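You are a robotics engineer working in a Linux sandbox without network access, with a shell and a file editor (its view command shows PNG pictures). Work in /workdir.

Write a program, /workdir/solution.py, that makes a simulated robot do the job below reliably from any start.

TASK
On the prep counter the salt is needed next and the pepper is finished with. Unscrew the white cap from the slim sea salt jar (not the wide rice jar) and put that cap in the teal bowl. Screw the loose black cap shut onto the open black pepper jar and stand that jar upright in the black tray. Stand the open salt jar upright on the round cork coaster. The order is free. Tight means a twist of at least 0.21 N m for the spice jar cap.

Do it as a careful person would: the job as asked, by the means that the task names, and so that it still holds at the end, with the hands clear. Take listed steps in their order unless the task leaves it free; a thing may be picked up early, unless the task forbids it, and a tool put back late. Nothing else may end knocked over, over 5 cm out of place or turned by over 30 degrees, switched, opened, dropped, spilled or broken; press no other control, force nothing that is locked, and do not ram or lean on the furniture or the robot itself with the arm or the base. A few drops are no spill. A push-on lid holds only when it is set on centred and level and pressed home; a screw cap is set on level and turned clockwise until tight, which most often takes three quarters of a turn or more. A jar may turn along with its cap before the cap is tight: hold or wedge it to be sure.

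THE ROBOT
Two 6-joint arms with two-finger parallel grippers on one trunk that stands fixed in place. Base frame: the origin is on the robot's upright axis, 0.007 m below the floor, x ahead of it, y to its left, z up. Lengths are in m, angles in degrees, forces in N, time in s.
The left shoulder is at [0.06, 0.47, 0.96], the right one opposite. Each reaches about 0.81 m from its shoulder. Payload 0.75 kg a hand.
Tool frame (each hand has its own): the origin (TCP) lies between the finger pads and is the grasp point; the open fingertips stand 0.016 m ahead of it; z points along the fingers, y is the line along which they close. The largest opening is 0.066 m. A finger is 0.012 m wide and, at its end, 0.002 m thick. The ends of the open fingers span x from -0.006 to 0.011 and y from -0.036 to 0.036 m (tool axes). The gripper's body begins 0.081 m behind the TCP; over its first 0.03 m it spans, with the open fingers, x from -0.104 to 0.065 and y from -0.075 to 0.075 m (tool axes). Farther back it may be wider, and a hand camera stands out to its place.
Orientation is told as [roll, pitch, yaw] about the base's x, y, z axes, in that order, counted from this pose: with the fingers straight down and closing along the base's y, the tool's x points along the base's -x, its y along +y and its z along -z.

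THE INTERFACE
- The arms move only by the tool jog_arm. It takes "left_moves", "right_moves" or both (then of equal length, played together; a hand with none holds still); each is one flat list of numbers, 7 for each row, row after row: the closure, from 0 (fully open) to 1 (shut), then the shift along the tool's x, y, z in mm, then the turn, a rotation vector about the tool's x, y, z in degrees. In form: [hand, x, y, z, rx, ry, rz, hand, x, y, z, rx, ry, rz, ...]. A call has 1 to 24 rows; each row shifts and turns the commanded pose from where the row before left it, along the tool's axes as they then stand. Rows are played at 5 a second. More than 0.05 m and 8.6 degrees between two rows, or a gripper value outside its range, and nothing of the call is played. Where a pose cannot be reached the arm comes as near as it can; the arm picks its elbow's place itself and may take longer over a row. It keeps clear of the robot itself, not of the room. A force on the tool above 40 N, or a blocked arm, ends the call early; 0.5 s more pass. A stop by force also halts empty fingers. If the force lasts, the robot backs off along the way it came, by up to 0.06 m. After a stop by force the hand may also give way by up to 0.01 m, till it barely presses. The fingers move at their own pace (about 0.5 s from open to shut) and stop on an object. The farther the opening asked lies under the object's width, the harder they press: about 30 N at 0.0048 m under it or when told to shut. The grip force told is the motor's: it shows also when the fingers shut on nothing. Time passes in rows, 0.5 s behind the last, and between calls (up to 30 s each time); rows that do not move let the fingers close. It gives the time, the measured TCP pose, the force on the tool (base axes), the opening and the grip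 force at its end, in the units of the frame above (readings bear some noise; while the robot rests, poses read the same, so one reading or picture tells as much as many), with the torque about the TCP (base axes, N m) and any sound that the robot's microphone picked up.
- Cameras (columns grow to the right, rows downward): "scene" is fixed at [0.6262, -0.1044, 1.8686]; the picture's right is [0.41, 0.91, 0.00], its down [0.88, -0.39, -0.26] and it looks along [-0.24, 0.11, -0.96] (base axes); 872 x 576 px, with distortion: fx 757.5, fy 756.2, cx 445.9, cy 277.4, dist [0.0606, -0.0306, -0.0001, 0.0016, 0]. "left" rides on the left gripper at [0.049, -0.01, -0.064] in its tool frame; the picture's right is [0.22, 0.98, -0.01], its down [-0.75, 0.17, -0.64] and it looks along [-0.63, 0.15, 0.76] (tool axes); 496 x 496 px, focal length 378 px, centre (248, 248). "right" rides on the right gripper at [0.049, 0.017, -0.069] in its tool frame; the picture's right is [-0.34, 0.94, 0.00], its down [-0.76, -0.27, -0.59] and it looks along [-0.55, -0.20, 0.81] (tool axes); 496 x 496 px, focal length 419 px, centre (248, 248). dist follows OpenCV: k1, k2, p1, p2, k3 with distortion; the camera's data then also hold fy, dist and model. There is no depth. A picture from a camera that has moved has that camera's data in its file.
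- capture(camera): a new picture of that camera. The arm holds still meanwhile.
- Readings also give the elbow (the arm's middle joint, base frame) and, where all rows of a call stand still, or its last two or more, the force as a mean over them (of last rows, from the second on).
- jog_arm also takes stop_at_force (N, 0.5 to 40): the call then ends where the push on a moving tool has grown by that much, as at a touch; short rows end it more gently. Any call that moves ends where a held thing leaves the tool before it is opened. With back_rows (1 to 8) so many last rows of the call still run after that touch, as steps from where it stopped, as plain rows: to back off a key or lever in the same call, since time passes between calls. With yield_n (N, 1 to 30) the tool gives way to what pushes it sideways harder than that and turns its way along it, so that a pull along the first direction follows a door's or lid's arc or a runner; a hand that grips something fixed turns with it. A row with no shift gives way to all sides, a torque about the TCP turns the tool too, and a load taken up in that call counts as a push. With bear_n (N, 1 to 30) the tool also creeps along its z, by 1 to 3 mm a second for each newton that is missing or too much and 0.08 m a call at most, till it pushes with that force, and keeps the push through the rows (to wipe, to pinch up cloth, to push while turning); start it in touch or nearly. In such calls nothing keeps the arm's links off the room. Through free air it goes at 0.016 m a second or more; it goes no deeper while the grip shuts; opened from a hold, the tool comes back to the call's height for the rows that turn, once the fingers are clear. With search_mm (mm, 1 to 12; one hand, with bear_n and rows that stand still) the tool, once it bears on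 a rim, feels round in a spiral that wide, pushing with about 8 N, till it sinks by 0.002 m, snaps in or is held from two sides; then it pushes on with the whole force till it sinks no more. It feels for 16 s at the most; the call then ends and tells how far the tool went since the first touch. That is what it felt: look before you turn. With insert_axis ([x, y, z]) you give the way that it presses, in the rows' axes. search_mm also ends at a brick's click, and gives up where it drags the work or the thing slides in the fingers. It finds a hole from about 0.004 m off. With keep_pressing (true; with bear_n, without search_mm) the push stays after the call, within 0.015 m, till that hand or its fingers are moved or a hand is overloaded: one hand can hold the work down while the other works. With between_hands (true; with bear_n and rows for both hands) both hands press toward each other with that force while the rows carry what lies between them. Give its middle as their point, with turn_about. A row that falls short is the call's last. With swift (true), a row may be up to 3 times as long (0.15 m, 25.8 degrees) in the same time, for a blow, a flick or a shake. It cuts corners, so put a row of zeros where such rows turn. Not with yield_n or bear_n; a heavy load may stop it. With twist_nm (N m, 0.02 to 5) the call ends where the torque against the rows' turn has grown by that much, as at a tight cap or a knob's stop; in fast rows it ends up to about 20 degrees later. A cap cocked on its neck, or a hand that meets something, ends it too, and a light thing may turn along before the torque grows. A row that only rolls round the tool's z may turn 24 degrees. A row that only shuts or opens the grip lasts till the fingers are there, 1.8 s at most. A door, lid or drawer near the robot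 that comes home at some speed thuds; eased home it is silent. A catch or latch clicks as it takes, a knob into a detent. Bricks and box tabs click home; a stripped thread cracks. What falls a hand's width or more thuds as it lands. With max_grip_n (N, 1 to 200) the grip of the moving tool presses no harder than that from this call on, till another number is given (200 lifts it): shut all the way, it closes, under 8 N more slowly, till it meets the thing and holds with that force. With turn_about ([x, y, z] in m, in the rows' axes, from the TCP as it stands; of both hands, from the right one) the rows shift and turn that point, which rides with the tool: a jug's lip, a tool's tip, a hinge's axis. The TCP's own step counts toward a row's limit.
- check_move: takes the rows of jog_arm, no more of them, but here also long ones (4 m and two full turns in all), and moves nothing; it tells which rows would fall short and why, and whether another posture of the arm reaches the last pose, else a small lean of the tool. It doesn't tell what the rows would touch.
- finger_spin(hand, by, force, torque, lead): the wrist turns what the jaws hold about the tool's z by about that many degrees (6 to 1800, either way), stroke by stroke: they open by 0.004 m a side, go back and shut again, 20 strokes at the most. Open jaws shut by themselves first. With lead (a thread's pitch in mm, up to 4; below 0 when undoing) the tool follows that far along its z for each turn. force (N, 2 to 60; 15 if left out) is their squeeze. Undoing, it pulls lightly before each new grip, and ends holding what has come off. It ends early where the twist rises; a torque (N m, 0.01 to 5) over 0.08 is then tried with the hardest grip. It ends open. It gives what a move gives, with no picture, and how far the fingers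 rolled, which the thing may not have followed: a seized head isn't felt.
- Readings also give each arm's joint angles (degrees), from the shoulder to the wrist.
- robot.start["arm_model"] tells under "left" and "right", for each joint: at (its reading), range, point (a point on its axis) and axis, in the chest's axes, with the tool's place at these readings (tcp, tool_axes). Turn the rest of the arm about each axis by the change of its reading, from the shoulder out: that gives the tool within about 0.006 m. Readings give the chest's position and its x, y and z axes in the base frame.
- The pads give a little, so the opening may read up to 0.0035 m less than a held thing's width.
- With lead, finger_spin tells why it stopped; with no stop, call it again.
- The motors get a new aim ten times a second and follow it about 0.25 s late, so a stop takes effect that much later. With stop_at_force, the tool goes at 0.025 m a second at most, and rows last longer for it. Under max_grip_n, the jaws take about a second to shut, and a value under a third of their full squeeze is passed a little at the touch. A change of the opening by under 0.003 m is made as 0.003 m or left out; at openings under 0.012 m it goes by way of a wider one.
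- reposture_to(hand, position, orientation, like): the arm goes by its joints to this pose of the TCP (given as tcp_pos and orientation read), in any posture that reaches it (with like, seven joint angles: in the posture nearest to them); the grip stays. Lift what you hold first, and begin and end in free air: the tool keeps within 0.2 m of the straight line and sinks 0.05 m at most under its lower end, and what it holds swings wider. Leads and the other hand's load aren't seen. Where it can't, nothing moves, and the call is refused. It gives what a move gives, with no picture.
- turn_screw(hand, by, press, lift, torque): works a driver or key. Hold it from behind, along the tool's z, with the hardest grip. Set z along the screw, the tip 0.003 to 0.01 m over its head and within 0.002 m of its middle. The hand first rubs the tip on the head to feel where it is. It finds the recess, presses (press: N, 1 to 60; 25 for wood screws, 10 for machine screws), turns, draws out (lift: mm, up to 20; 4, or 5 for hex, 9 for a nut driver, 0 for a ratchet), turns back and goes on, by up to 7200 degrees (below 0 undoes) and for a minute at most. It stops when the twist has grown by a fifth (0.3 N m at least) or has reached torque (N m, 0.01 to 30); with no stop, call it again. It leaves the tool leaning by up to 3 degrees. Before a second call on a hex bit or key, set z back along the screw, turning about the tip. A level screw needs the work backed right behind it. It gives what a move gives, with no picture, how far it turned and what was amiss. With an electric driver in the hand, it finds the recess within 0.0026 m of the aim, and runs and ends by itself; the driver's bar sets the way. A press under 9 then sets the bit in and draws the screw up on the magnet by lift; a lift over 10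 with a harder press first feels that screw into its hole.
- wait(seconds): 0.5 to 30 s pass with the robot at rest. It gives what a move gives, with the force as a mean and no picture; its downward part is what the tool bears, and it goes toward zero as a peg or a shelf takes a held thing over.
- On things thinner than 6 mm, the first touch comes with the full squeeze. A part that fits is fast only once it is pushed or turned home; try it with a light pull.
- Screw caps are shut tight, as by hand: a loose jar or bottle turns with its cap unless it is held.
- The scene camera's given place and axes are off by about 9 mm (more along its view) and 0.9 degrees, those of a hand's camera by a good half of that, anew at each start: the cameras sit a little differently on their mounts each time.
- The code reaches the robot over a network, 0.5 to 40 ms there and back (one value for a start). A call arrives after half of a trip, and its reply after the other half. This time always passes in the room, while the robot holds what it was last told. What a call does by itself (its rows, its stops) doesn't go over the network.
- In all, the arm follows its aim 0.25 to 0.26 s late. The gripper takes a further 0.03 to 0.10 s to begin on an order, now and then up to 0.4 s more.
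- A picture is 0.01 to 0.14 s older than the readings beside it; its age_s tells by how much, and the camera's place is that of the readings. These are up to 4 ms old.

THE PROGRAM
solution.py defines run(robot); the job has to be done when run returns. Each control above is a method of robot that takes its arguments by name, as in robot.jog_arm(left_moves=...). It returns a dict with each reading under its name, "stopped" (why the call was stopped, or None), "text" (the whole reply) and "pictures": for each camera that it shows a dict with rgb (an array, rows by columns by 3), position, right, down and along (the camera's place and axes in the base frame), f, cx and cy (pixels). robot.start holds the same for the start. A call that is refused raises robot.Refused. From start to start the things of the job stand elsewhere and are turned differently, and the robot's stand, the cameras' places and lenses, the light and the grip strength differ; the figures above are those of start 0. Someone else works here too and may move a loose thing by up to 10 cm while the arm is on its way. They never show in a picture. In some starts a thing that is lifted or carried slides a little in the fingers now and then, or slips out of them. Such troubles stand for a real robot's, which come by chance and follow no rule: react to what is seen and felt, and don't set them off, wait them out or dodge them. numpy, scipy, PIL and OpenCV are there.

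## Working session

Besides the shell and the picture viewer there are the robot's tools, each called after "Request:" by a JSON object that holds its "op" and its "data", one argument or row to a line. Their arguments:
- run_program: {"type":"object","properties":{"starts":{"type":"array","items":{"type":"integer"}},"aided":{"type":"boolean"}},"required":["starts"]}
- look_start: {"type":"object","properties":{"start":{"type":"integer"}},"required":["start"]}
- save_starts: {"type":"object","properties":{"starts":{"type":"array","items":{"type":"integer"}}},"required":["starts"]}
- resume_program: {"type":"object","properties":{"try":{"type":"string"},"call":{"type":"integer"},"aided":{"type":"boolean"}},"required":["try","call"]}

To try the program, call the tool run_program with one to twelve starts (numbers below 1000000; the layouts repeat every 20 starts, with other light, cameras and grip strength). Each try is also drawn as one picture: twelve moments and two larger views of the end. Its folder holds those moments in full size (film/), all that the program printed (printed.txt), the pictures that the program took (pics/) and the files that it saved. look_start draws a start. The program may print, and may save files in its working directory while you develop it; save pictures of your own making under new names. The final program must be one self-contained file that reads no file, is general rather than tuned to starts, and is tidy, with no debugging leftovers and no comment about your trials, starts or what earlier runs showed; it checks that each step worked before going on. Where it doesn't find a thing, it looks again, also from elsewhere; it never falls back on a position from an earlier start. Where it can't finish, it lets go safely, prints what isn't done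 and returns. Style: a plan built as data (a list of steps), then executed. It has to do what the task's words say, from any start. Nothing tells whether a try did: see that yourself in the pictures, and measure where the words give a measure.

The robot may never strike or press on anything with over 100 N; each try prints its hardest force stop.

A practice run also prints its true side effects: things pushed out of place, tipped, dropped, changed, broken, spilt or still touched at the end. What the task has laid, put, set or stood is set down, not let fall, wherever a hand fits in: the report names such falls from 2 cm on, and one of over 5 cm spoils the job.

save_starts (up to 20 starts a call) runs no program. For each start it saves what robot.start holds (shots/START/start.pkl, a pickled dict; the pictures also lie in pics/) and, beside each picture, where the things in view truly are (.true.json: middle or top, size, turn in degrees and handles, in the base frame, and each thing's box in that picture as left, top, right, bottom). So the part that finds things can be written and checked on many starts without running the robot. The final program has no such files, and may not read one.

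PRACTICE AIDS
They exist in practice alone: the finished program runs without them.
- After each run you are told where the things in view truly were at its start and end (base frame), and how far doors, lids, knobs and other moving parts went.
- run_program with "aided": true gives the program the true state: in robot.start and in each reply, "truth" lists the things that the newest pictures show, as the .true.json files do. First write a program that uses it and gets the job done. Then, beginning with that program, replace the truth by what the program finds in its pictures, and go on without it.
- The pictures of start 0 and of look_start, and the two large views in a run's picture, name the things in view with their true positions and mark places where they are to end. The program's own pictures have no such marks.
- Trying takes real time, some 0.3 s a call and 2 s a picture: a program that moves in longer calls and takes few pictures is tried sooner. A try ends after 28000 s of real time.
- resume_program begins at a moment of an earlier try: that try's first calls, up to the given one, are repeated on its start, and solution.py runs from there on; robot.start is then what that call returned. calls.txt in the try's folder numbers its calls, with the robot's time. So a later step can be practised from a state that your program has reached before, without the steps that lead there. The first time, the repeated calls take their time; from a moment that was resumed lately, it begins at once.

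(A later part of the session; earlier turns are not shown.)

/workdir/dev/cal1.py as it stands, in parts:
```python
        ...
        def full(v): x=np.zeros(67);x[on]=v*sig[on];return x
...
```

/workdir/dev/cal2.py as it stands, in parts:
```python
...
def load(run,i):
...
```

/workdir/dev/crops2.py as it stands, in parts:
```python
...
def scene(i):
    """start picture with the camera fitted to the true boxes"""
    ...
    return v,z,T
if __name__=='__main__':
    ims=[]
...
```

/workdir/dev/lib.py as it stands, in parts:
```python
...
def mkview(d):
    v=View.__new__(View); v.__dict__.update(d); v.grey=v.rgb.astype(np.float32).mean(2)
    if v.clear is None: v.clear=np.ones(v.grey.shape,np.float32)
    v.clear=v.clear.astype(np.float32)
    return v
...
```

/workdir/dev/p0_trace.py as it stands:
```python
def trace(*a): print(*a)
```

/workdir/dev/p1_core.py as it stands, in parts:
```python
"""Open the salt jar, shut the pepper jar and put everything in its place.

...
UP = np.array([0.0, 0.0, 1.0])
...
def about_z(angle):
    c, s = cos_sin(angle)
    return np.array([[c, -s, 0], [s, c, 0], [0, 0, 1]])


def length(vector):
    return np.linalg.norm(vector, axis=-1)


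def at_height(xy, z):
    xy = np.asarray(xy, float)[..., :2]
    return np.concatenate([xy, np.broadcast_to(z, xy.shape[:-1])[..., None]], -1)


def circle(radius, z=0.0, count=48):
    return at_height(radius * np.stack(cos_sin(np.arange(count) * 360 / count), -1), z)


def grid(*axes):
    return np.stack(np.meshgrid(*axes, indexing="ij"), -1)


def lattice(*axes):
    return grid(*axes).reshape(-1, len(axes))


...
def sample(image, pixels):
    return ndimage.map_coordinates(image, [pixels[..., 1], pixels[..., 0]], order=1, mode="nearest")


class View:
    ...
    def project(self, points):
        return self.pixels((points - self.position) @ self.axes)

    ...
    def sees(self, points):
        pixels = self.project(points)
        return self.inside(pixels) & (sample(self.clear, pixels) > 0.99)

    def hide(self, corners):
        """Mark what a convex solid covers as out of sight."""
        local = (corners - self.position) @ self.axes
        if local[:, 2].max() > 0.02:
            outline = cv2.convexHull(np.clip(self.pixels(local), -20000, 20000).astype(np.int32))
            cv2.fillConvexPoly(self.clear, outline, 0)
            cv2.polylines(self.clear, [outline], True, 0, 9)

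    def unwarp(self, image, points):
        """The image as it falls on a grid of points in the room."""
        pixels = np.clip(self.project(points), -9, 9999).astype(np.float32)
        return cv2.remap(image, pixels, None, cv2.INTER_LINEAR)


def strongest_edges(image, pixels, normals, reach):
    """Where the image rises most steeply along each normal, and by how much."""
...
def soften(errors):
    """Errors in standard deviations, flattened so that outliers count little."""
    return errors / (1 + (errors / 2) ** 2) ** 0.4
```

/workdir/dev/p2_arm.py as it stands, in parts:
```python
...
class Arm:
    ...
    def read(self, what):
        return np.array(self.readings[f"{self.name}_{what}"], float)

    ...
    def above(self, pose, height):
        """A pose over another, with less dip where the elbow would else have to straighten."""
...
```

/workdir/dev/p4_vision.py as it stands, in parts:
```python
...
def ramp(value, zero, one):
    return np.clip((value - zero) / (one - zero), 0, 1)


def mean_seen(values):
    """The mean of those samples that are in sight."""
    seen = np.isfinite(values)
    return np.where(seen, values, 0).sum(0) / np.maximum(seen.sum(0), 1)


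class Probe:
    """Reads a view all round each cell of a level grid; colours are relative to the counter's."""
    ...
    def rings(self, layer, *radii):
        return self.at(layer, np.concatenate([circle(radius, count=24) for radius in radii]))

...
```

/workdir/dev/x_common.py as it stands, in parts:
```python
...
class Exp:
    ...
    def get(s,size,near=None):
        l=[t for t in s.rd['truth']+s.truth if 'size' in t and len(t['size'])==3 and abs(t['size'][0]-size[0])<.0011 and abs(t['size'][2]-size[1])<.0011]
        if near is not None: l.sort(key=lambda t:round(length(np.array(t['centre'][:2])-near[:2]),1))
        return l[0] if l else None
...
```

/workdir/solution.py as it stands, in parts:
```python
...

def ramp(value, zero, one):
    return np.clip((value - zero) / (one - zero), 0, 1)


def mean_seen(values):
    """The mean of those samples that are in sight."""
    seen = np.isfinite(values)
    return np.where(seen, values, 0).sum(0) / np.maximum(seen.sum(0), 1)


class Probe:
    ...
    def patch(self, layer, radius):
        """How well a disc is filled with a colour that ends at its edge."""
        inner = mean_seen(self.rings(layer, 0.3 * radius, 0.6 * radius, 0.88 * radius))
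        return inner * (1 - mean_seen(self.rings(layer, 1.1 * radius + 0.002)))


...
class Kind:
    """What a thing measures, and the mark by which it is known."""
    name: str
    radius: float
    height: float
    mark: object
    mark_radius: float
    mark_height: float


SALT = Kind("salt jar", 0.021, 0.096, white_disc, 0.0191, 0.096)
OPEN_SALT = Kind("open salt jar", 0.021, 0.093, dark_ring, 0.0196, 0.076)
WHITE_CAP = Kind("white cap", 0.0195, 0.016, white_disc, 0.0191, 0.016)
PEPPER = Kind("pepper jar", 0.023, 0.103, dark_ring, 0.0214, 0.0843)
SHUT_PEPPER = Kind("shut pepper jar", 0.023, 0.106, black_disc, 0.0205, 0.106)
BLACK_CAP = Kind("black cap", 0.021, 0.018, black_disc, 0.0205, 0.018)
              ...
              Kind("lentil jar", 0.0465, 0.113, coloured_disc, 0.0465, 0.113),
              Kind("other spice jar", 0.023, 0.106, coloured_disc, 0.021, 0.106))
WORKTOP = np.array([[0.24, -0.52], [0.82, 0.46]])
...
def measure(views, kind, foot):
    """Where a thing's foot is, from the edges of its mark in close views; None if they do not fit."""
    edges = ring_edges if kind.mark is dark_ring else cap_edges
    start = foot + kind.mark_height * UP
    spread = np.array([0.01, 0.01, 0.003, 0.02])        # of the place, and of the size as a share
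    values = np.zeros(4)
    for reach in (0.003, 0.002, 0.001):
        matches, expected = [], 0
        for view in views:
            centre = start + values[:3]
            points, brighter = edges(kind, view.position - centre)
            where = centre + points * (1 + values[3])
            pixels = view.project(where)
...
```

View /workdir/view/g.png

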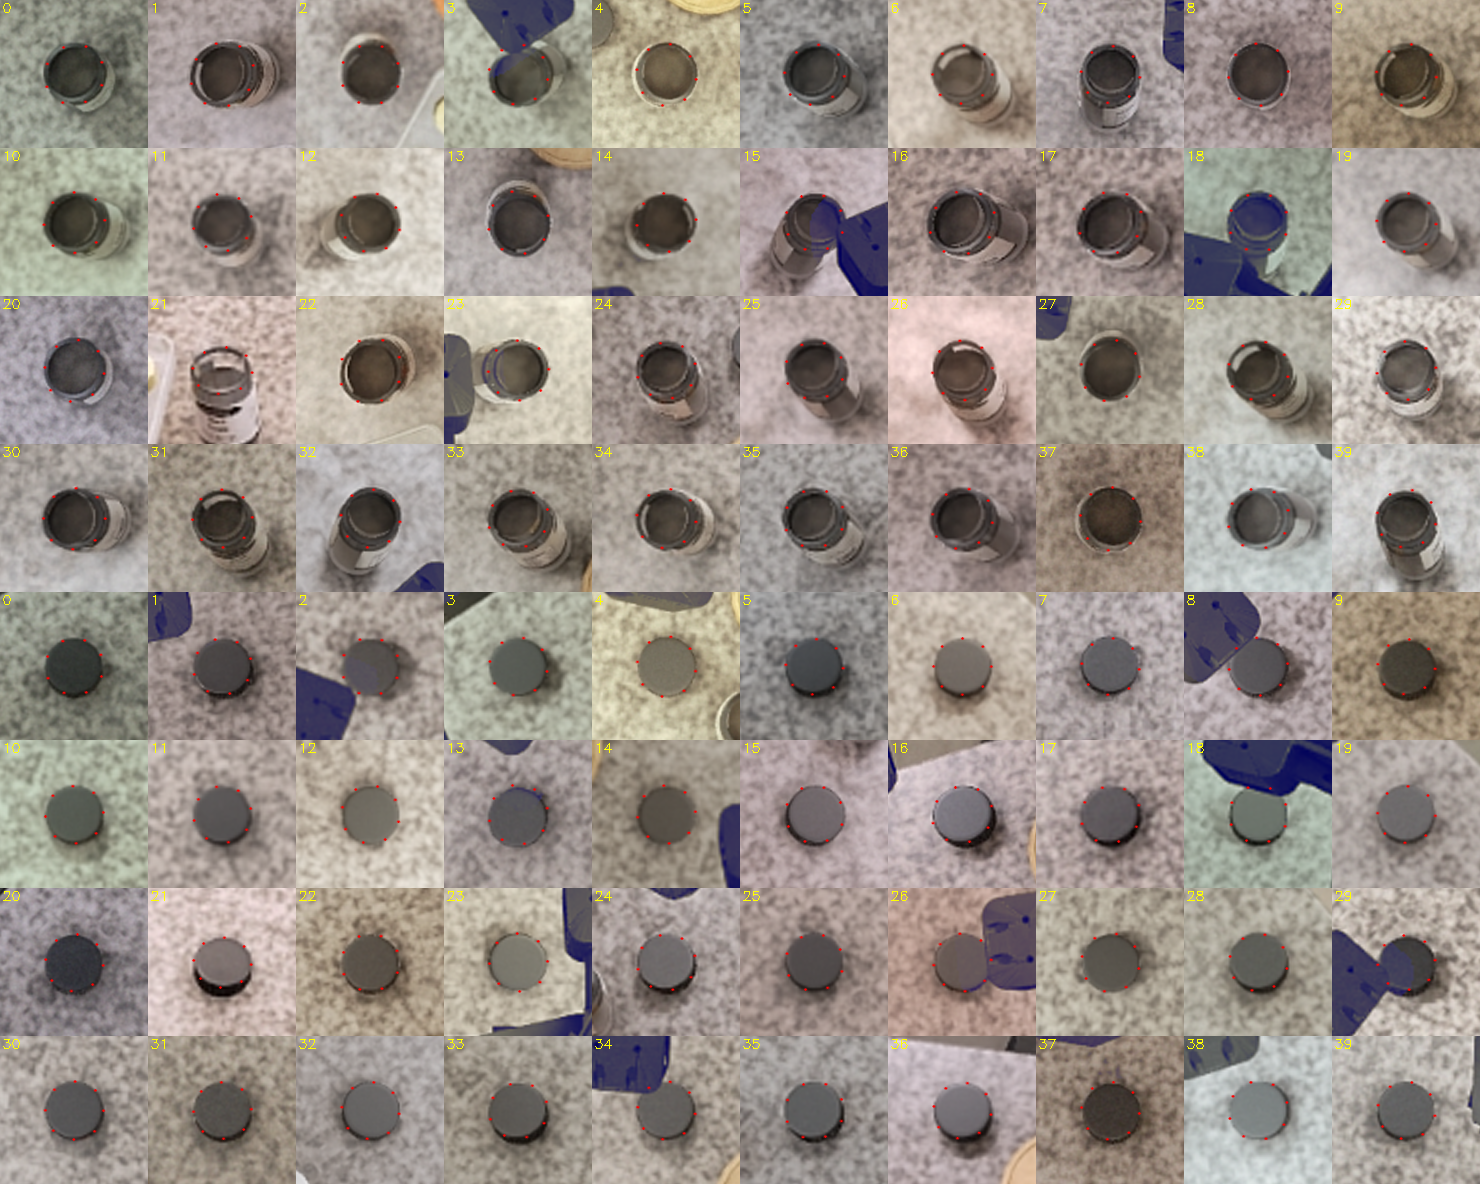

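```bash
cd /workdir && cat > dev/feat.py <<'E'
src=open('dev/crops2.py').read(); exec(src[:src.index("if __name__")])
S=[scene(i) for i in range(40)]; pickle.dump([(v.__dict__,z,T) for v,z,T in S],open('dev/scenes.pkl','wb'))
def feats(v,z,xy,h,r):
    p=Probe(v,z,h,np.array([xy-.003,xy+.0031]),.0015); lg=np.log(p.light)
    def ring(l,*rr): return p.rings(l,*rr)
    e=ring(lg,r+.003)-ring(lg,r-.0022); sight=p.in_sight; edge=mean_seen(ramp(e,.03,.25)); k=np.unravel_index(abs(mean_seen(np.clip(e,-.4,.4))).argmax(),edge.shape)
    inner=ring(lg,.25*r,.5*r,.75*r); lev=mean_seen(inner); un=mean_seen(abs(inner-lev)); far=mean_seen(ring(lg,r+.022))
    hp=abs(cv2.GaussianBlur(lg,(3,3),.8)-cv2.blur(lg,(5,5)))
    return [sight[k],edge[k],mean_seen(ramp(-e,.0,.12))[k],lev[k],(lev-far)[k],un[k]*10,10*mean_seen(ring(hp,.25*r,.5*r,.68*r))[k],10*mean_seen(ring(hp,r+.022))[k],mean_seen(ring(p.red,.3*r,.6*r))[k],mean_seen(ring(p.yellow,.3*r,.6*r))[k]]
print('sight edge whiteedge lev lev-far uneven10 grain10 fargrain10 red yellow')
for n,j,h,r in(('pepper',3,.0843,.0214),('cap',6,.018,.0205),('salt',0,.096,.0191),('coaster',5,.007,.0485),('lentil',-1,.113,.0465),('tray',4,.01,.04)):
    F=[]
    for v,z,T in S:
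        t=T[j] if j>=0 else ([t for t in T if t['name']=='lentil jar lid']+[None])[0]
        if t and 'box' in t: F.append(feats(v,z,np.array(t['centre'][:2]),h,r))
    F=np.array(F); F=F[F[:,0]>.6]; print(n,len(F)); print(np.sort(F,0)[[0,1,len(F)//2,-2,-1]])
print(sorted({t['name'] for v,z,T in S for t in T}))
E
python3 dev/feat.py
```

```text
sight edge whiteedge lev lev-far uneven10 grain10 fargrain10 red yellow
pepper 38
[[ 0.62  0.64  0.   -1.1  -1.1   0.79  0.    0.   -0.    0.  ]
 [ 0.71  0.83  0.   -1.07 -1.08  0.8   0.    0.    0.01  0.  ]
 [ 1.    0.97  0.   -0.87 -0.86  1.44  0.26  0.21  0.05  0.04]
 [ 1.    1.    0.08 -0.65 -0.63  2.28  0.66  0.4   0.08  0.09]
 [ 1.    1.    0.12 -0.6  -0.52  2.56  0.93  0.92  0.12  0.13]]
cap 37
[[ 0.67  0.67  0.   -0.97 -0.92  0.09  0.    0.   -0.07 -0.11]
 [ 0.67  0.72  0.   -0.97 -0.91  0.1   0.    0.   -0.07 -0.09]
 [ 1.    0.93  0.   -0.54 -0.55  0.19  0.    0.13 -0.03 -0.05]
 [ 1.    1.    0.05 -0.28 -0.37  0.45  0.16  0.34  0.   -0.  ]
 [ 1.    1.    0.18 -0.25 -0.35  0.51  0.23  0.41  0.    0.02]]
salt 40
[[ 1.    0.    0.93  0.19  0.25  0.01  0.    0.   -0.08 -0.18]
 [ 1.    0.    0.95  0.21  0.35  0.02  0.    0.   -0.07 -0.11]
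 [ 1.    0.    1.    0.33  0.53  0.05  0.02  0.31 -0.05 -0.05]
 [ 1.    0.    1.    0.44  0.86  0.13  0.04  0.55 -0.03 -0.03]
 [ 1.    0.    1.    0.51  0.88  0.17  0.05  0.62 -0.03 -0.02]]
coaster 40
[[ 0.88  0.    0.   -0.19 -0.12  0.16  0.    0.09  0.04  0.14]
 [ 1.    0.    0.   -0.08 -0.09  0.17  0.    0.11  0.04  0.14]
 [ 1.    0.    0.91  0.05  0.07  0.24  0.05  0.24  0.08  0.25]
 [ 1.    0.48  1.    0.21  0.19  0.32  0.08  0.34  0.14  0.37]
 [ 1.    0.6   1.    0.22  0.22  0.35  0.08  0.37  0.14  0.4 ]]
lentil 36
[[ 0.67  0.    0.11 -0.29 -0.15  0.1   0.01  0.16  0.15  0.09]
 [ 0.71  0.    0.13 -0.18 -0.12  0.11  0.01  0.17  0.16  0.12]
 [ 1.    0.03  0.6  -0.    0.08  0.2   0.02  0.3   0.29  0.37]
 [ 1.    0.31  0.92  0.19  0.19  0.36  0.04  0.43  0.39  0.8 ]
 [ 1.    0.44  0.93  0.25  0.22  0.45  0.07  0.45  0.48  0.87]]
tray 39
[[ 0.88  0.    0.26 -1.5  -0.08  0.35  0.    0.   -0.06 -0.08]
 [ 0.88  0.    0.28 -1.39 -0.08  0.37  0.    0.17 -0.04 -0.07]
 [ 1.    0.    0.4  -1.2   0.07  0.64  0.05  0.45 -0.01 -0.04]
 [ 1.    0.06  0.53 -0.83  0.25  1.27  0.14  0.66  0.04  0.04]
 [ 1.    0.18  0.58 -0.69  0.26  1.56  0.16  0.67  0.04  0.04]]
['banana piece', 'berry tray', 'bowl', 'chopping board', 'coaster', 'dough ball', 'drinking glass', 'grapefruit half', 'lentil jar', 'lentil jar lid', 'lime half', 'mango piece', 'measuring jug', 'orange half', 'rice jar', 'rice jar lid', 'side plate', 'spice jar', 'spice jar cap', 'takeout tray']
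```

```bash
cd /workdir && grep -v settle runs/005_start2/printed.txt | sed -n '/^grip left/,$p' | head -22 | sed 's/err.*F /F /' | cut -c1-130; python3 - <<'E'
import json
print(json.load(open('/workdir/shots/2/pics/000_scene.true.json'))['things'][0])
E
```

```text
grip left 111.3 F [ 16.2 -18.8   3.9] T [-0.12 -0.05 -0.01] w 36.7 32.8 None
 right 111.3 F [1.1 2.8 1.6] T [ 0.3  -0.15  0.06] w 41.0 33.1 None
 left 112.2 F [ 2.7 -0.6 -0.1] T [ 0.   -0.13 -0.51] w 36.7 32.8 None
     [([0.369, 0.068, 0.95], 178.0, 0), ([0.369, 0.068, 0.992], 179.0, 0)]
 left 113.1 F [ 1.6  0.3 -0.8] T [-0.16 -0.24 -0.53] w 36.7 32.7 None
     [([0.369, 0.068, 0.95], 178.0, 0), ([0.369, 0.068, 0.992], -178.0, 0)]
 left 114.1 F [-4.2  5.5 -5.6] T [-0.36 -0.42 -0.48] w 36.7 33.3 None
     [([0.369, 0.068, 0.95], 178.0, 0), ([0.369, 0.068, 0.992], -175.0, 0)]
 left 115.0 F [ 1.4 -0.6  0.4] T [-0.03 -0.13 -0.44] w 36.7 33.2 None
     [([0.369, 0.068, 0.95], 178.0, 0), ([0.369, 0.068, 0.992], -172.0, 0)]
 left 116.0 F [ 1.2 -0.8  0.1] T [ 0.   -0.1  -0.36] w 36.7 33.3 None
     [([0.369, 0.068, 0.95], 178.0, 0), ([0.369, 0.068, 0.992], -168.0, 0)]
 left 116.9 F [-2.   2.5 -0.1] T [-0.02 -0.16 -0.33] w 36.7 33.2 None
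     [([0.369, 0.068, 0.95], 178.0, 0), ([0.369, 0.068, 0.992], -165.0, 0)]
turned left 119.0 F [ 18.  -20.8   7.8] T [ 0.25  0.36 -0.06] w 36.7 33.2 None
     [([0.369, 0.068, 0.95], 179.0, 0), ([0.369, 0.068, 0.992], -102.0, 0)]
     [([0.369, 0.068, 0.95], 178.0, 0), ([0.369, 0.068, 0.992], -102.0, 0)]
back left 122.8 F [-1.7  2.8 -6.1] T [-0.03 -0.14  0.05] w 49.9 0.0 None
grip left 124.2 F [-3.4  4.3 -2. ] T [-0.12 -0.13 -0.01] w 37.1 33.0 None
 right 124.2 F [-0.6  2.   0.8] T [ 0.11 -0.05  0.12] w 41.0 33.0 None
turned left 126.5 F [ 18.1 -21.    8.6] T [ 0.27  0.34 -0.07] w 37.1 33.1 None
     [([0.369, 0.068, 0.95], 179.0, 0), ([0.368, 0.068, 0.993], -23.0, 0)]
{'name': 'spice jar', 'centre': [0.374, 0.065, 0.95], 'size': [0.042, 0.042, 0.093], 'yaw': 178.0, 'tilt': 0, 'foot_top_z': [0.903, 0.996], 'box': [420, 239, 447, 261]}
```

```bash
cd /workdir
cat > dev/p4_vision.py <<'E'
# ---------------------------------------------------------------- finding things

def mean_seen(values):
    """The mean of those samples that are in sight."""
    seen = np.isfinite(values)
    return np.where(seen, values, 0).sum(0) / np.maximum(seen.sum(0), 1)


class Probe:
    """Reads a view all round each cell of a level grid.

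    Brightness and colour are logarithms, and zero for the counter's lighter speckles.
    """
    MID_COUNTER = grid(np.arange(0.34, 0.58, 0.004), np.arange(-0.45, 0.45, 0.004))

    def __init__(self, view, counter, height, area, cell, border):
        self.cell, self.pad = cell, int(border / cell) + 2
        plane = grid(*[np.arange(low - self.pad * cell, high + self.pad * cell, cell)
                       for low, high in zip(*area)])
        self.cells = plane[self.pad:-self.pad, self.pad:-self.pad]
        shown = at_height(self.MID_COUNTER, counter)
        colours = view.unwarp(view.rgb, shown)[view.sees(shown)]
        if len(colours) < 200:
            colours = view.rgb[view.clear > 0.5]
        colours = colours[np.argsort(colours.sum(1))[len(colours) // 3:]]
        points = at_height(plane, counter + height)
        flat = (view.unwarp(view.rgb, points) + np.float32(4)) / np.float32(np.median(colours, 0) + 4)
        flat[~view.sees(points)] = np.nan
        self.light = np.log(flat.mean(2))
        self.red = np.log(flat[..., 0] / flat[..., 1])
        self.yellow = np.log(flat[..., 1] / flat[..., 2])
        self.in_sight = 1.0         # the share of the last reading's samples that were in sight

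    def at(self, layer, offsets):
        rows, columns = self.cells.shape[:2]
        corners = np.round(offsets[:, :2] / self.cell).astype(int) + self.pad
        values = np.stack([layer[i:i + rows, j:j + columns] for i, j in corners])
        self.in_sight = np.isfinite(values).mean(0)
        return values

    def rings(self, layer, *radii, count=24):
        return self.at(layer, np.concatenate([circle(radius, count=count) for radius in radii]))

    def disc(self, radius):
        """A disc's brightness, unevenness and greyness, and all round how much brighter it is outside."""
        tint = np.hypot(*[mean_seen(self.rings(layer, 0.6 * radius)) for layer in (self.red, self.yellow)])
        inner = self.rings(self.light, 0.25 * radius, 0.5 * radius, 0.75 * radius, count=16)
        level = mean_seen(inner)
        edge = -self.rings(self.light, radius - 0.0022) + self.rings(self.light, radius + 0.003)
        return level, mean_seen(abs(inner - level)), ramp(tint, 0.3, 0.18), edge

    def patch(self, layer, radius):
        """How well a disc is filled with a colour that ends at its edge."""
        inner = mean_seen(self.rings(layer, 0.5 * radius, radius - 0.003))
        return inner * (1 - mean_seen(self.rings(layer, radius + 0.005)))


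def white_disc(probe, radius):
    level, uneven, grey, edge = probe.disc(radius)
    return ramp(level, -0.3, 0.05) * ramp(uneven, 0.06, 0.02) * grey * mean_seen(ramp(edge, -0.02, -0.14))


def white_ring(probe, radius):
    ring = probe.rings(probe.light, radius - 0.0018)
    _, uneven, grey, edge = probe.disc(radius)
    return (mean_seen(ramp(ring, -0.1, 0.15)) * ramp(uneven, 0.015, 0.04) * grey
            * mean_seen(ramp(edge, -0.03, -0.25)))


def black_disc(probe, radius):
    level, uneven, grey, edge = probe.disc(radius)
    return ramp(level, 0.0, -0.2) * ramp(uneven, 0.09, 0.03) * grey * mean_seen(ramp(abs(edge), 0.04, 0.25))


def dark_ring(probe, radius):
    ring = probe.rings(probe.light, radius - 0.0018)
    _, uneven, grey, edge = probe.disc(radius)
    return (mean_seen(ramp(ring, -0.1, -0.35)) * ramp(uneven, 0.035, 0.075) * grey
            * mean_seen(ramp(edge, 0.03, 0.35)))


def coloured_disc(probe, radius):
    return probe.patch(ramp(abs(probe.red) - 0.4 * abs(probe.yellow), 0.0, 0.08) * ramp(abs(probe.red), 0.1, 0.2),
                       radius)


def cork_disc(probe, radius):
    return probe.patch(ramp(probe.yellow, 0.07, 0.14) * ramp(abs(probe.red - 0.3 * probe.yellow), 0.14, 0.06),
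                       radius)


def teal_rim(probe, radius):
    inner = mean_seen(ramp(probe.rings(probe.light, 0.6 * radius, 0.75 * radius), -0.7, -0.3))
    rim = np.fmin.reduce([probe.rings(probe.red, radius + step) for step in np.arange(-0.003, 0.0031, 0.001)])
    return inner * mean_seen(ramp(rim, -0.05, -0.16))


def tray_outline(inset, yaw):
    """Points along the tray's sides, drawn in by `inset`."""
    along, across = np.linspace(-0.055, 0.055, 7), np.linspace(-0.035, 0.035, 5)
    half = np.r_[np.c_[along, np.full(7, TRAY.radius - inset)],
                 np.c_[np.full(5, TRAY.radius + TRAY.oblong - inset), across]]
    return at_height(np.r_[half, -half], 0) @ about_z(yaw).T


def black_oblong(probe, yaw):
    inner = probe.at(probe.light, tray_outline(0.005, yaw))
    edge = probe.at(probe.light, tray_outline(-0.004, yaw)) - inner
    return mean_seen(ramp(inner, -0.35, -0.6) * ramp(edge, 0.15, 0.6))


@dataclass(frozen=True)
class Kind:
    """What a thing measures, and the mark by which it is known."""
    name: str
    radius: float
    height: float
    mark: object
    mark_radius: float
    mark_height: float
    floor: float = 0.0      # how high things stand that are put in or on it
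    oblong: float = 0.0     # by how much half of its length exceeds half of its width


SALT = Kind("salt jar", 0.021, 0.096, white_disc, 0.0191, 0.096)
OPEN_SALT = Kind("open salt jar", 0.021, 0.093, white_ring, 0.0198, 0.076)
WHITE_CAP = Kind("white cap", 0.0195, 0.016, white_disc, 0.0191, 0.016)
PEPPER = Kind("pepper jar", 0.023, 0.103, dark_ring, 0.0214, 0.0848)
SHUT_PEPPER = Kind("shut pepper jar", 0.023, 0.106, black_disc, 0.0208, 0.106)
BLACK_CAP = Kind("black cap", 0.021, 0.018, black_disc, 0.0208, 0.018)
COASTER = Kind("coaster", 0.05, 0.007, cork_disc, 0.048, 0.007, floor=0.007)
BOWL = Kind("bowl", 0.063, 0.054, teal_rim, 0.061, 0.053, floor=0.006)
TRAY = Kind("tray", 0.055, 0.03, black_oblong, 0.07, 0.028, floor=0.004, oblong=0.02)
BYSTANDERS = (Kind("rice jar", 0.047, 0.114, white_disc, 0.0463, 0.113),
              Kind("lentil jar", 0.047, 0.114, coloured_disc, 0.0463, 0.113),
              Kind("other spice jar", 0.023, 0.106, coloured_disc, 0.0208, 0.106))
CAPS = WHITE_CAP, BLACK_CAP


@dataclass(frozen=True, eq=False)
class Thing:
    """A thing at its place, which is the middle of its foot."""
    kind: Kind
    foot: np.ndarray
    yaw: float = 0.0
    score: float = 1.0

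    def beside(self, points):
        """How far points lie outside its outline, seen from above."""
        if not self.kind.oblong:
            return length(points[..., :2] - self.foot[:2]) - self.kind.radius
        corner = 0.015
        over = abs((points - self.foot) @ about_z(self.yaw))[..., :2] - [self.kind.oblong, 0] - self.kind.radius + corner
        return length(np.maximum(over, 0)) + np.minimum(over.max(-1), 0) - corner

    def gap(self, points):
        """How far points are from it; of a bowl or tray only the wall counts."""
        beside = self.beside(points)
        if self.kind in (BOWL, TRAY):
            beside = abs(beside + 0.002) - 0.002
        return np.maximum(beside, points[..., 2] - self.foot[2] - self.kind.height)

    def hull(self):
        return self.foot + np.r_[circle(self.kind.radius), circle(self.kind.radius, self.kind.height)]

    def in_sight(self, view):
        return view.sees(self.foot + circle(self.kind.mark_radius + 0.003, self.kind.mark_height)).mean()


def square(centre, half):
    return np.array([centre[:2] - half, centre[:2] + half])


def detect(view, counter, kind, area, floor=0.0, in_sight=0.6, least=0.5):
    """All things of a kind that a view shows in an area, the surest first."""
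    probe = Probe(view, counter, floor + kind.mark_height, area,
                  0.0015 if kind.radius < 0.05 else 0.002, 1.2 * kind.mark_radius + 0.005)
    if kind.oblong:
        turned = np.stack([kind.mark(probe, yaw) * (probe.in_sight >= in_sight) for yaw in range(0, 180, 5)])
        scores, yaws = turned.max(0), 5.0 * turned.argmax(0)
    else:
        scores = kind.mark(probe, kind.mark_radius) * (probe.in_sight >= in_sight)
        yaws = np.zeros_like(scores)
    things = []
    while scores.max() > least and len(things) < 5:
        best = np.unravel_index(scores.argmax(), scores.shape)
        distance = length(probe.cells - probe.cells[best])
        weights = np.maximum(scores - 0.85 * scores[best], 0) * (distance < 0.008)
        centre = (probe.cells * weights[..., None]).sum((0, 1)) / weights.sum()
        things.append(Thing(kind, at_height(centre, counter + floor), yaws[best], scores[best]))
        scores[distance < 1.5 * kind.radius] = 0
    return things


def speckledness(view, counter, area, cell):
    """From 0 to 1 for each cell of an area, how much it looks like bare counter; NaN out of sight."""
    probe = Probe(view, counter, 0.0, area, cell, 0.02)
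    light = np.nan_to_num(probe.light)
    grain = ndimage.median_filter(abs(cv2.GaussianBlur(light, (0, 0), 0.7) - cv2.medianBlur(light, 5)), 5)
    plain = ramp(np.hypot(probe.red, probe.yellow), 0.18, 0.12) * ramp(probe.light, -1.0, -0.7)
    bare = plain * ramp(grain / np.median(grain[plain > 0.5]), 0.35, 0.7)
    return probe.at(bare, np.zeros((1, 2)))[0]


def front_edge(view, counter):
    """The counter's front edge, as its x at y = 0 and its slope."""
    area, cell = np.array([[0.12, -0.5], [0.5, 0.5]]), 0.002
    bare = speckledness(view, counter, area, cell)
    rise = ndimage.convolve1d(bare, np.r_[np.ones(10), -np.ones(10)], axis=0)
    lines, y = lattice(np.arange(0.22, 0.4, cell), np.arange(-0.16, 0.16, 0.005)), np.arange(-0.49, 0.49, 0.004)
    cells = (np.stack(np.broadcast_arrays(lines[:, :1] + lines[:, 1:] * y, y), -1) - area[0]) / cell
    return lines[sample(np.nan_to_num(rise), cells[..., ::-1]).sum(1).argmax()]


def mark_edges(kind, towards):
    """Points of a mark's edges, from its middle, and for each the way to its brighter side.

    The camera lies `towards`.
    """
    outward = circle(1.0, count=72)
    points = kind.mark_radius * outward
    facing = outward @ towards > kind.mark_radius
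    if kind.mark is dark_ring:
        return np.r_[points, 0.82 * points], np.r_[outward, -outward]
    if kind.mark is black_disc:
        return points - BLACK_CAP.height * facing[:, None] * UP, outward
    return points[~facing], -outward[~facing]


def measure(views, kind, foot, search=0.01, rise=0.003):
    """Where a thing's foot is, from the edges of its mark in close views; None if they do not fit.

    It is sought up to `search` to each side of `foot` and up to `rise` above and below it.
    """
    images = [np.sqrt(cv2.GaussianBlur(view.grey, (0, 0), 1)) for view in views]
    sideways = np.arange(-search, search + 1e-6, 0.001)
    centres = foot + kind.mark_height * UP + lattice(sideways, sideways, np.arange(-rise, rise + 1e-6, 0.0015))
    contrast = np.zeros(len(centres))
    for view, image in zip(views, images):
        points, brighter = mark_edges(kind, view.position - foot)
        light, dark = [view.project(centres[:, None] + points + side * brighter) for side in (0.001, -0.001)]
        contrast += (np.clip(sample(image, light) - sample(image, dark), -1.5, 1.5) * sample(view.clear, light)).sum(1)
    start = centres[contrast.argmax()]
    spread = np.array([0.004, 0.004, 0.002, 0.005])     # of the place, and of the size as a share
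    values = np.zeros(4)
    for reach in (0.002, 0.001):
        matches, expected = [], 0
        for view, image in zip(views, images):
            centre = start + values[:3]
            points, brighter = mark_edges(kind, view.position - centre)
            where = centre + points * (1 + values[3])
            pixels = view.project(where)
            normals = (view.project(where + 1e-4 * np.cross(UP, brighter)) - pixels)[:, ::-1] * [-1, 1]
            normals /= length(normals)[:, None]
            scale = view.lens[0, 0] / length(view.position - centre)
            found, step = strongest_edges(image, pixels, normals, reach * scale)
            good = view.sees(where) & (step > 0.15)
            expected += view.sees(where).sum()
            matches.append((view, points[good], found[good], normals[good] / (0.0002 * scale)))

        def errors(trial):
            misses = [((view.project(start + trial[:3] + points * (1 + trial[3])) - found) * normals).sum(1)
                      for view, points, found, normals in matches]
            return np.r_[trial / spread, soften(np.concatenate(misses))]

        values = least_squares(errors, values, x_scale=spread).x
    agreeing = (abs(errors(values)[4:]) < 1.4).sum()
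    trace("measure", kind.name, (start + values[:3] - kind.mark_height * UP - foot) * 1000, values[3] * 1000, agreeing, expected)
    return start + values[:3] - kind.mark_height * UP if agreeing >= max(15, 0.4 * expected) else None


E
python3 - <<'E'
s=open('/workdir/dev/p1_core.py').read()
s=s.replace('''def grid(*axes):''','''def ramp(value, zero, one):
    return np.clip((value - zero) / (one - zero), 0, 1)


def grid(*axes):''')
open('/workdir/dev/p1_core.py','w').write(s)
E
cat > dev/tdet.py <<'E'
exec(open('dev/lib.py').read())
from multiprocessing import Pool
S=[(mkview(d),z,T) for d,z,T in pickle.load(open('dev/scenes.pkl','rb'))]
KS=((SALT,0),(PEPPER,3),(BLACK_CAP,6),(COASTER,5),(BOWL,2),(TRAY,4)); AREA=np.array([[0.26, -0.52], [0.82, 0.46]])
def one(i):
    v,z,T=S[i]; out=[]; e=front_edge(v,z); by=[]
    for k in BYSTANDERS:
        P=[p for p in detect(v,z,k,AREA,least=.3,in_sight=.4)]
        tr=[t for t in T[7:] if t['name']=={'rice jar':'rice jar lid','lentil jar':'lentil jar lid'}.get(k.name,'spice jar cap')]
        by.append(([max([p.score for p in P if length(p.foot[:2]-t['centre'][:2])<.015]+[0]) for t in tr],max([p.score for p in P if min([length(p.foot[:2]-t['centre'][:2]) for t in tr]+[1])>.015 and p.foot[0]<.58]+[0])))
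        for p in P:
            if p.score>.6: v.hide(p.hull())
    for k,j in KS:
        P=[p for p in detect(v,z,k,AREA,least=.1) if p.foot[0]>e[0]+e[1]*p.foot[1]+.01]; d=[length(p.foot[:2]-T[j]['centre'][:2]) for p in P]
        t=Thing(k,at_height(T[j]['centre'],z)); f=max([(p.score,*p.foot[:2]) for p,q in zip(P,d) if q>=.015]+[(0,0,0)])
        out.append((t.in_sight(v),max([p.score for p,q in zip(P,d) if q<.015]+[0]),f[0],min(d+[.099])*1000,int(np.argmin([length(np.array(u['centre'][:2])-f[1:]) if 'centre' in u else 9 for u in T]))))
        if k.radius<.03: v.hide(t.hull())
    return out,e,by
t0=time.time(); R=Pool(2).map(one,range(len(S))); print(time.time()-t0)
O=np.array([r[0] for r in R])
for n,(k,j) in enumerate(KS):
    ok=np.where(O[:,n,0]>.7)[0]; q=O[ok,n]
    print(k.name,len(ok),'low',[(int(ok[i]),round(float(q[i,1]),2)) for i in np.argsort(q[:,1])[:4]],'false',[(int(ok[i]),round(float(q[i,2]),2),S[ok[i]][2][int(q[i,4])]['name'][:6]+str(int(q[i,4]))) for i in np.argsort(-q[:,2])[:4]],'margin %.2f'%(q[:,1]-q[:,2]).min(),'err',np.sort(q[:,3])[[len(q)//2,-2,-1]])
for n,k in enumerate(BYSTANDERS): print(k.name,np.sort(sum([r[2][n][0] for r in R],[]))[:8],np.sort([r[2][n][1] for r in R])[-4:])
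E=np.array([r[1] for r in R]); np.set_printoptions(precision=3); print(E[:20].T); print((E[20:40]-E[:20]).T); pickle.dump(E,open('dev/edges.pkl','wb'))
E
python3 dev/tdet.py
```

```text
50.04202651977539
salt jar 39 low [(4, 0.87), (37, 0.92), (29, 0.97), (9, 0.98)] false [(16, 0.7, 'spice 6'), (32, 0.56, 'bowl2'), (14, 0.54, 'drinki13'), (11, 0.53, 'bowl2')] margin 0.30 err [0.75 1.42 1.63]
pepper jar 36 low [(21, 0.0), (19, 0.85), (39, 0.86), (25, 0.87)] false [(9, 1.0, 'spice 6'), (29, 0.99, 'spice 6'), (17, 0.99, 'spice 6'), (21, 0.97, 'spice 6')] margin -0.97 err [ 3.03  8.28 18.4 ]
black cap 30 low [(19, 0.78), (32, 0.84), (5, 0.87), (38, 0.88)] false [(15, 0.49, 'takeou4'), (21, 0.47, 'rice j8'), (13, 0.47, 'takeou4'), (33, 0.46, 'spice 14')] margin 0.42 err [1.13 2.37 3.49]
coaster 39 low [(38, 0.86), (31, 0.93), (4, 0.96), (35, 0.97)] false [(9, 0.68, 'lentil10'), (1, 0.68, 'lime h13'), (24, 0.61, 'lime h14'), (18, 0.51, 'lime h15')] margin 0.31 err [0.93 2.02 2.97]
bowl 40 low [(12, 0.96), (2, 0.96), (21, 0.97), (34, 0.98)] false [(24, 0.72, 'banana13'), (21, 0.64, 'berry 15'), (35, 0.56, 'lentil8'), (33, 0.55, 'lentil11')] margin 0.28 err [0.8  2.31 2.44]
tray 36 low [(6, 0.78), (24, 0.81), (16, 0.85), (9, 0.85)] false [(24, 0.56, 'spice 0'), (20, 0.55, 'spice 7'), (14, 0.54, 'spice 10'), (0, 0.53, 'spice 7')] margin 0.26 err [2.54 6.8  6.94]
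rice jar [0.97 1.   1.   1.   1.   1.   1.   1.  ] [0.86 0.86 0.86 0.92]
lentil jar [0.   0.   0.49 0.5  0.64 0.69 0.72 0.74] [0.52 0.53 0.57 0.64]
other spice jar [0.   0.   0.   0.   0.65 0.66 0.68 0.7 ] [0.5  0.56 0.62 1.  ]
[[ 0.33   0.28   0.272  0.278  0.25   0.288  0.294  0.314  0.272  0.224  0.244  0.316  0.338  0.264  0.254  0.286  0.26   0.288  0.272  0.258]
 [-0.11   0.1    0.115  0.035  0.045 -0.085 -0.035 -0.12  -0.105  0.005  0.065  0.07   0.06   0.025  0.085  0.08  -0.015  0.08   0.07  -0.07 ]]
[[ 0.    -0.006  0.     0.    -0.002  0.     0.     0.002 -0.002  0.006  0.     0.002  0.     0.002  0.004  0.002 -0.002  0.002  0.002  0.   ]
 [ 0.    -0.005  0.005  0.01   0.    -0.01   0.     0.005 -0.01  -0.005  0.     0.005 -0.005  0.005  0.     0.     0.     0.01   0.     0.   ]]
```

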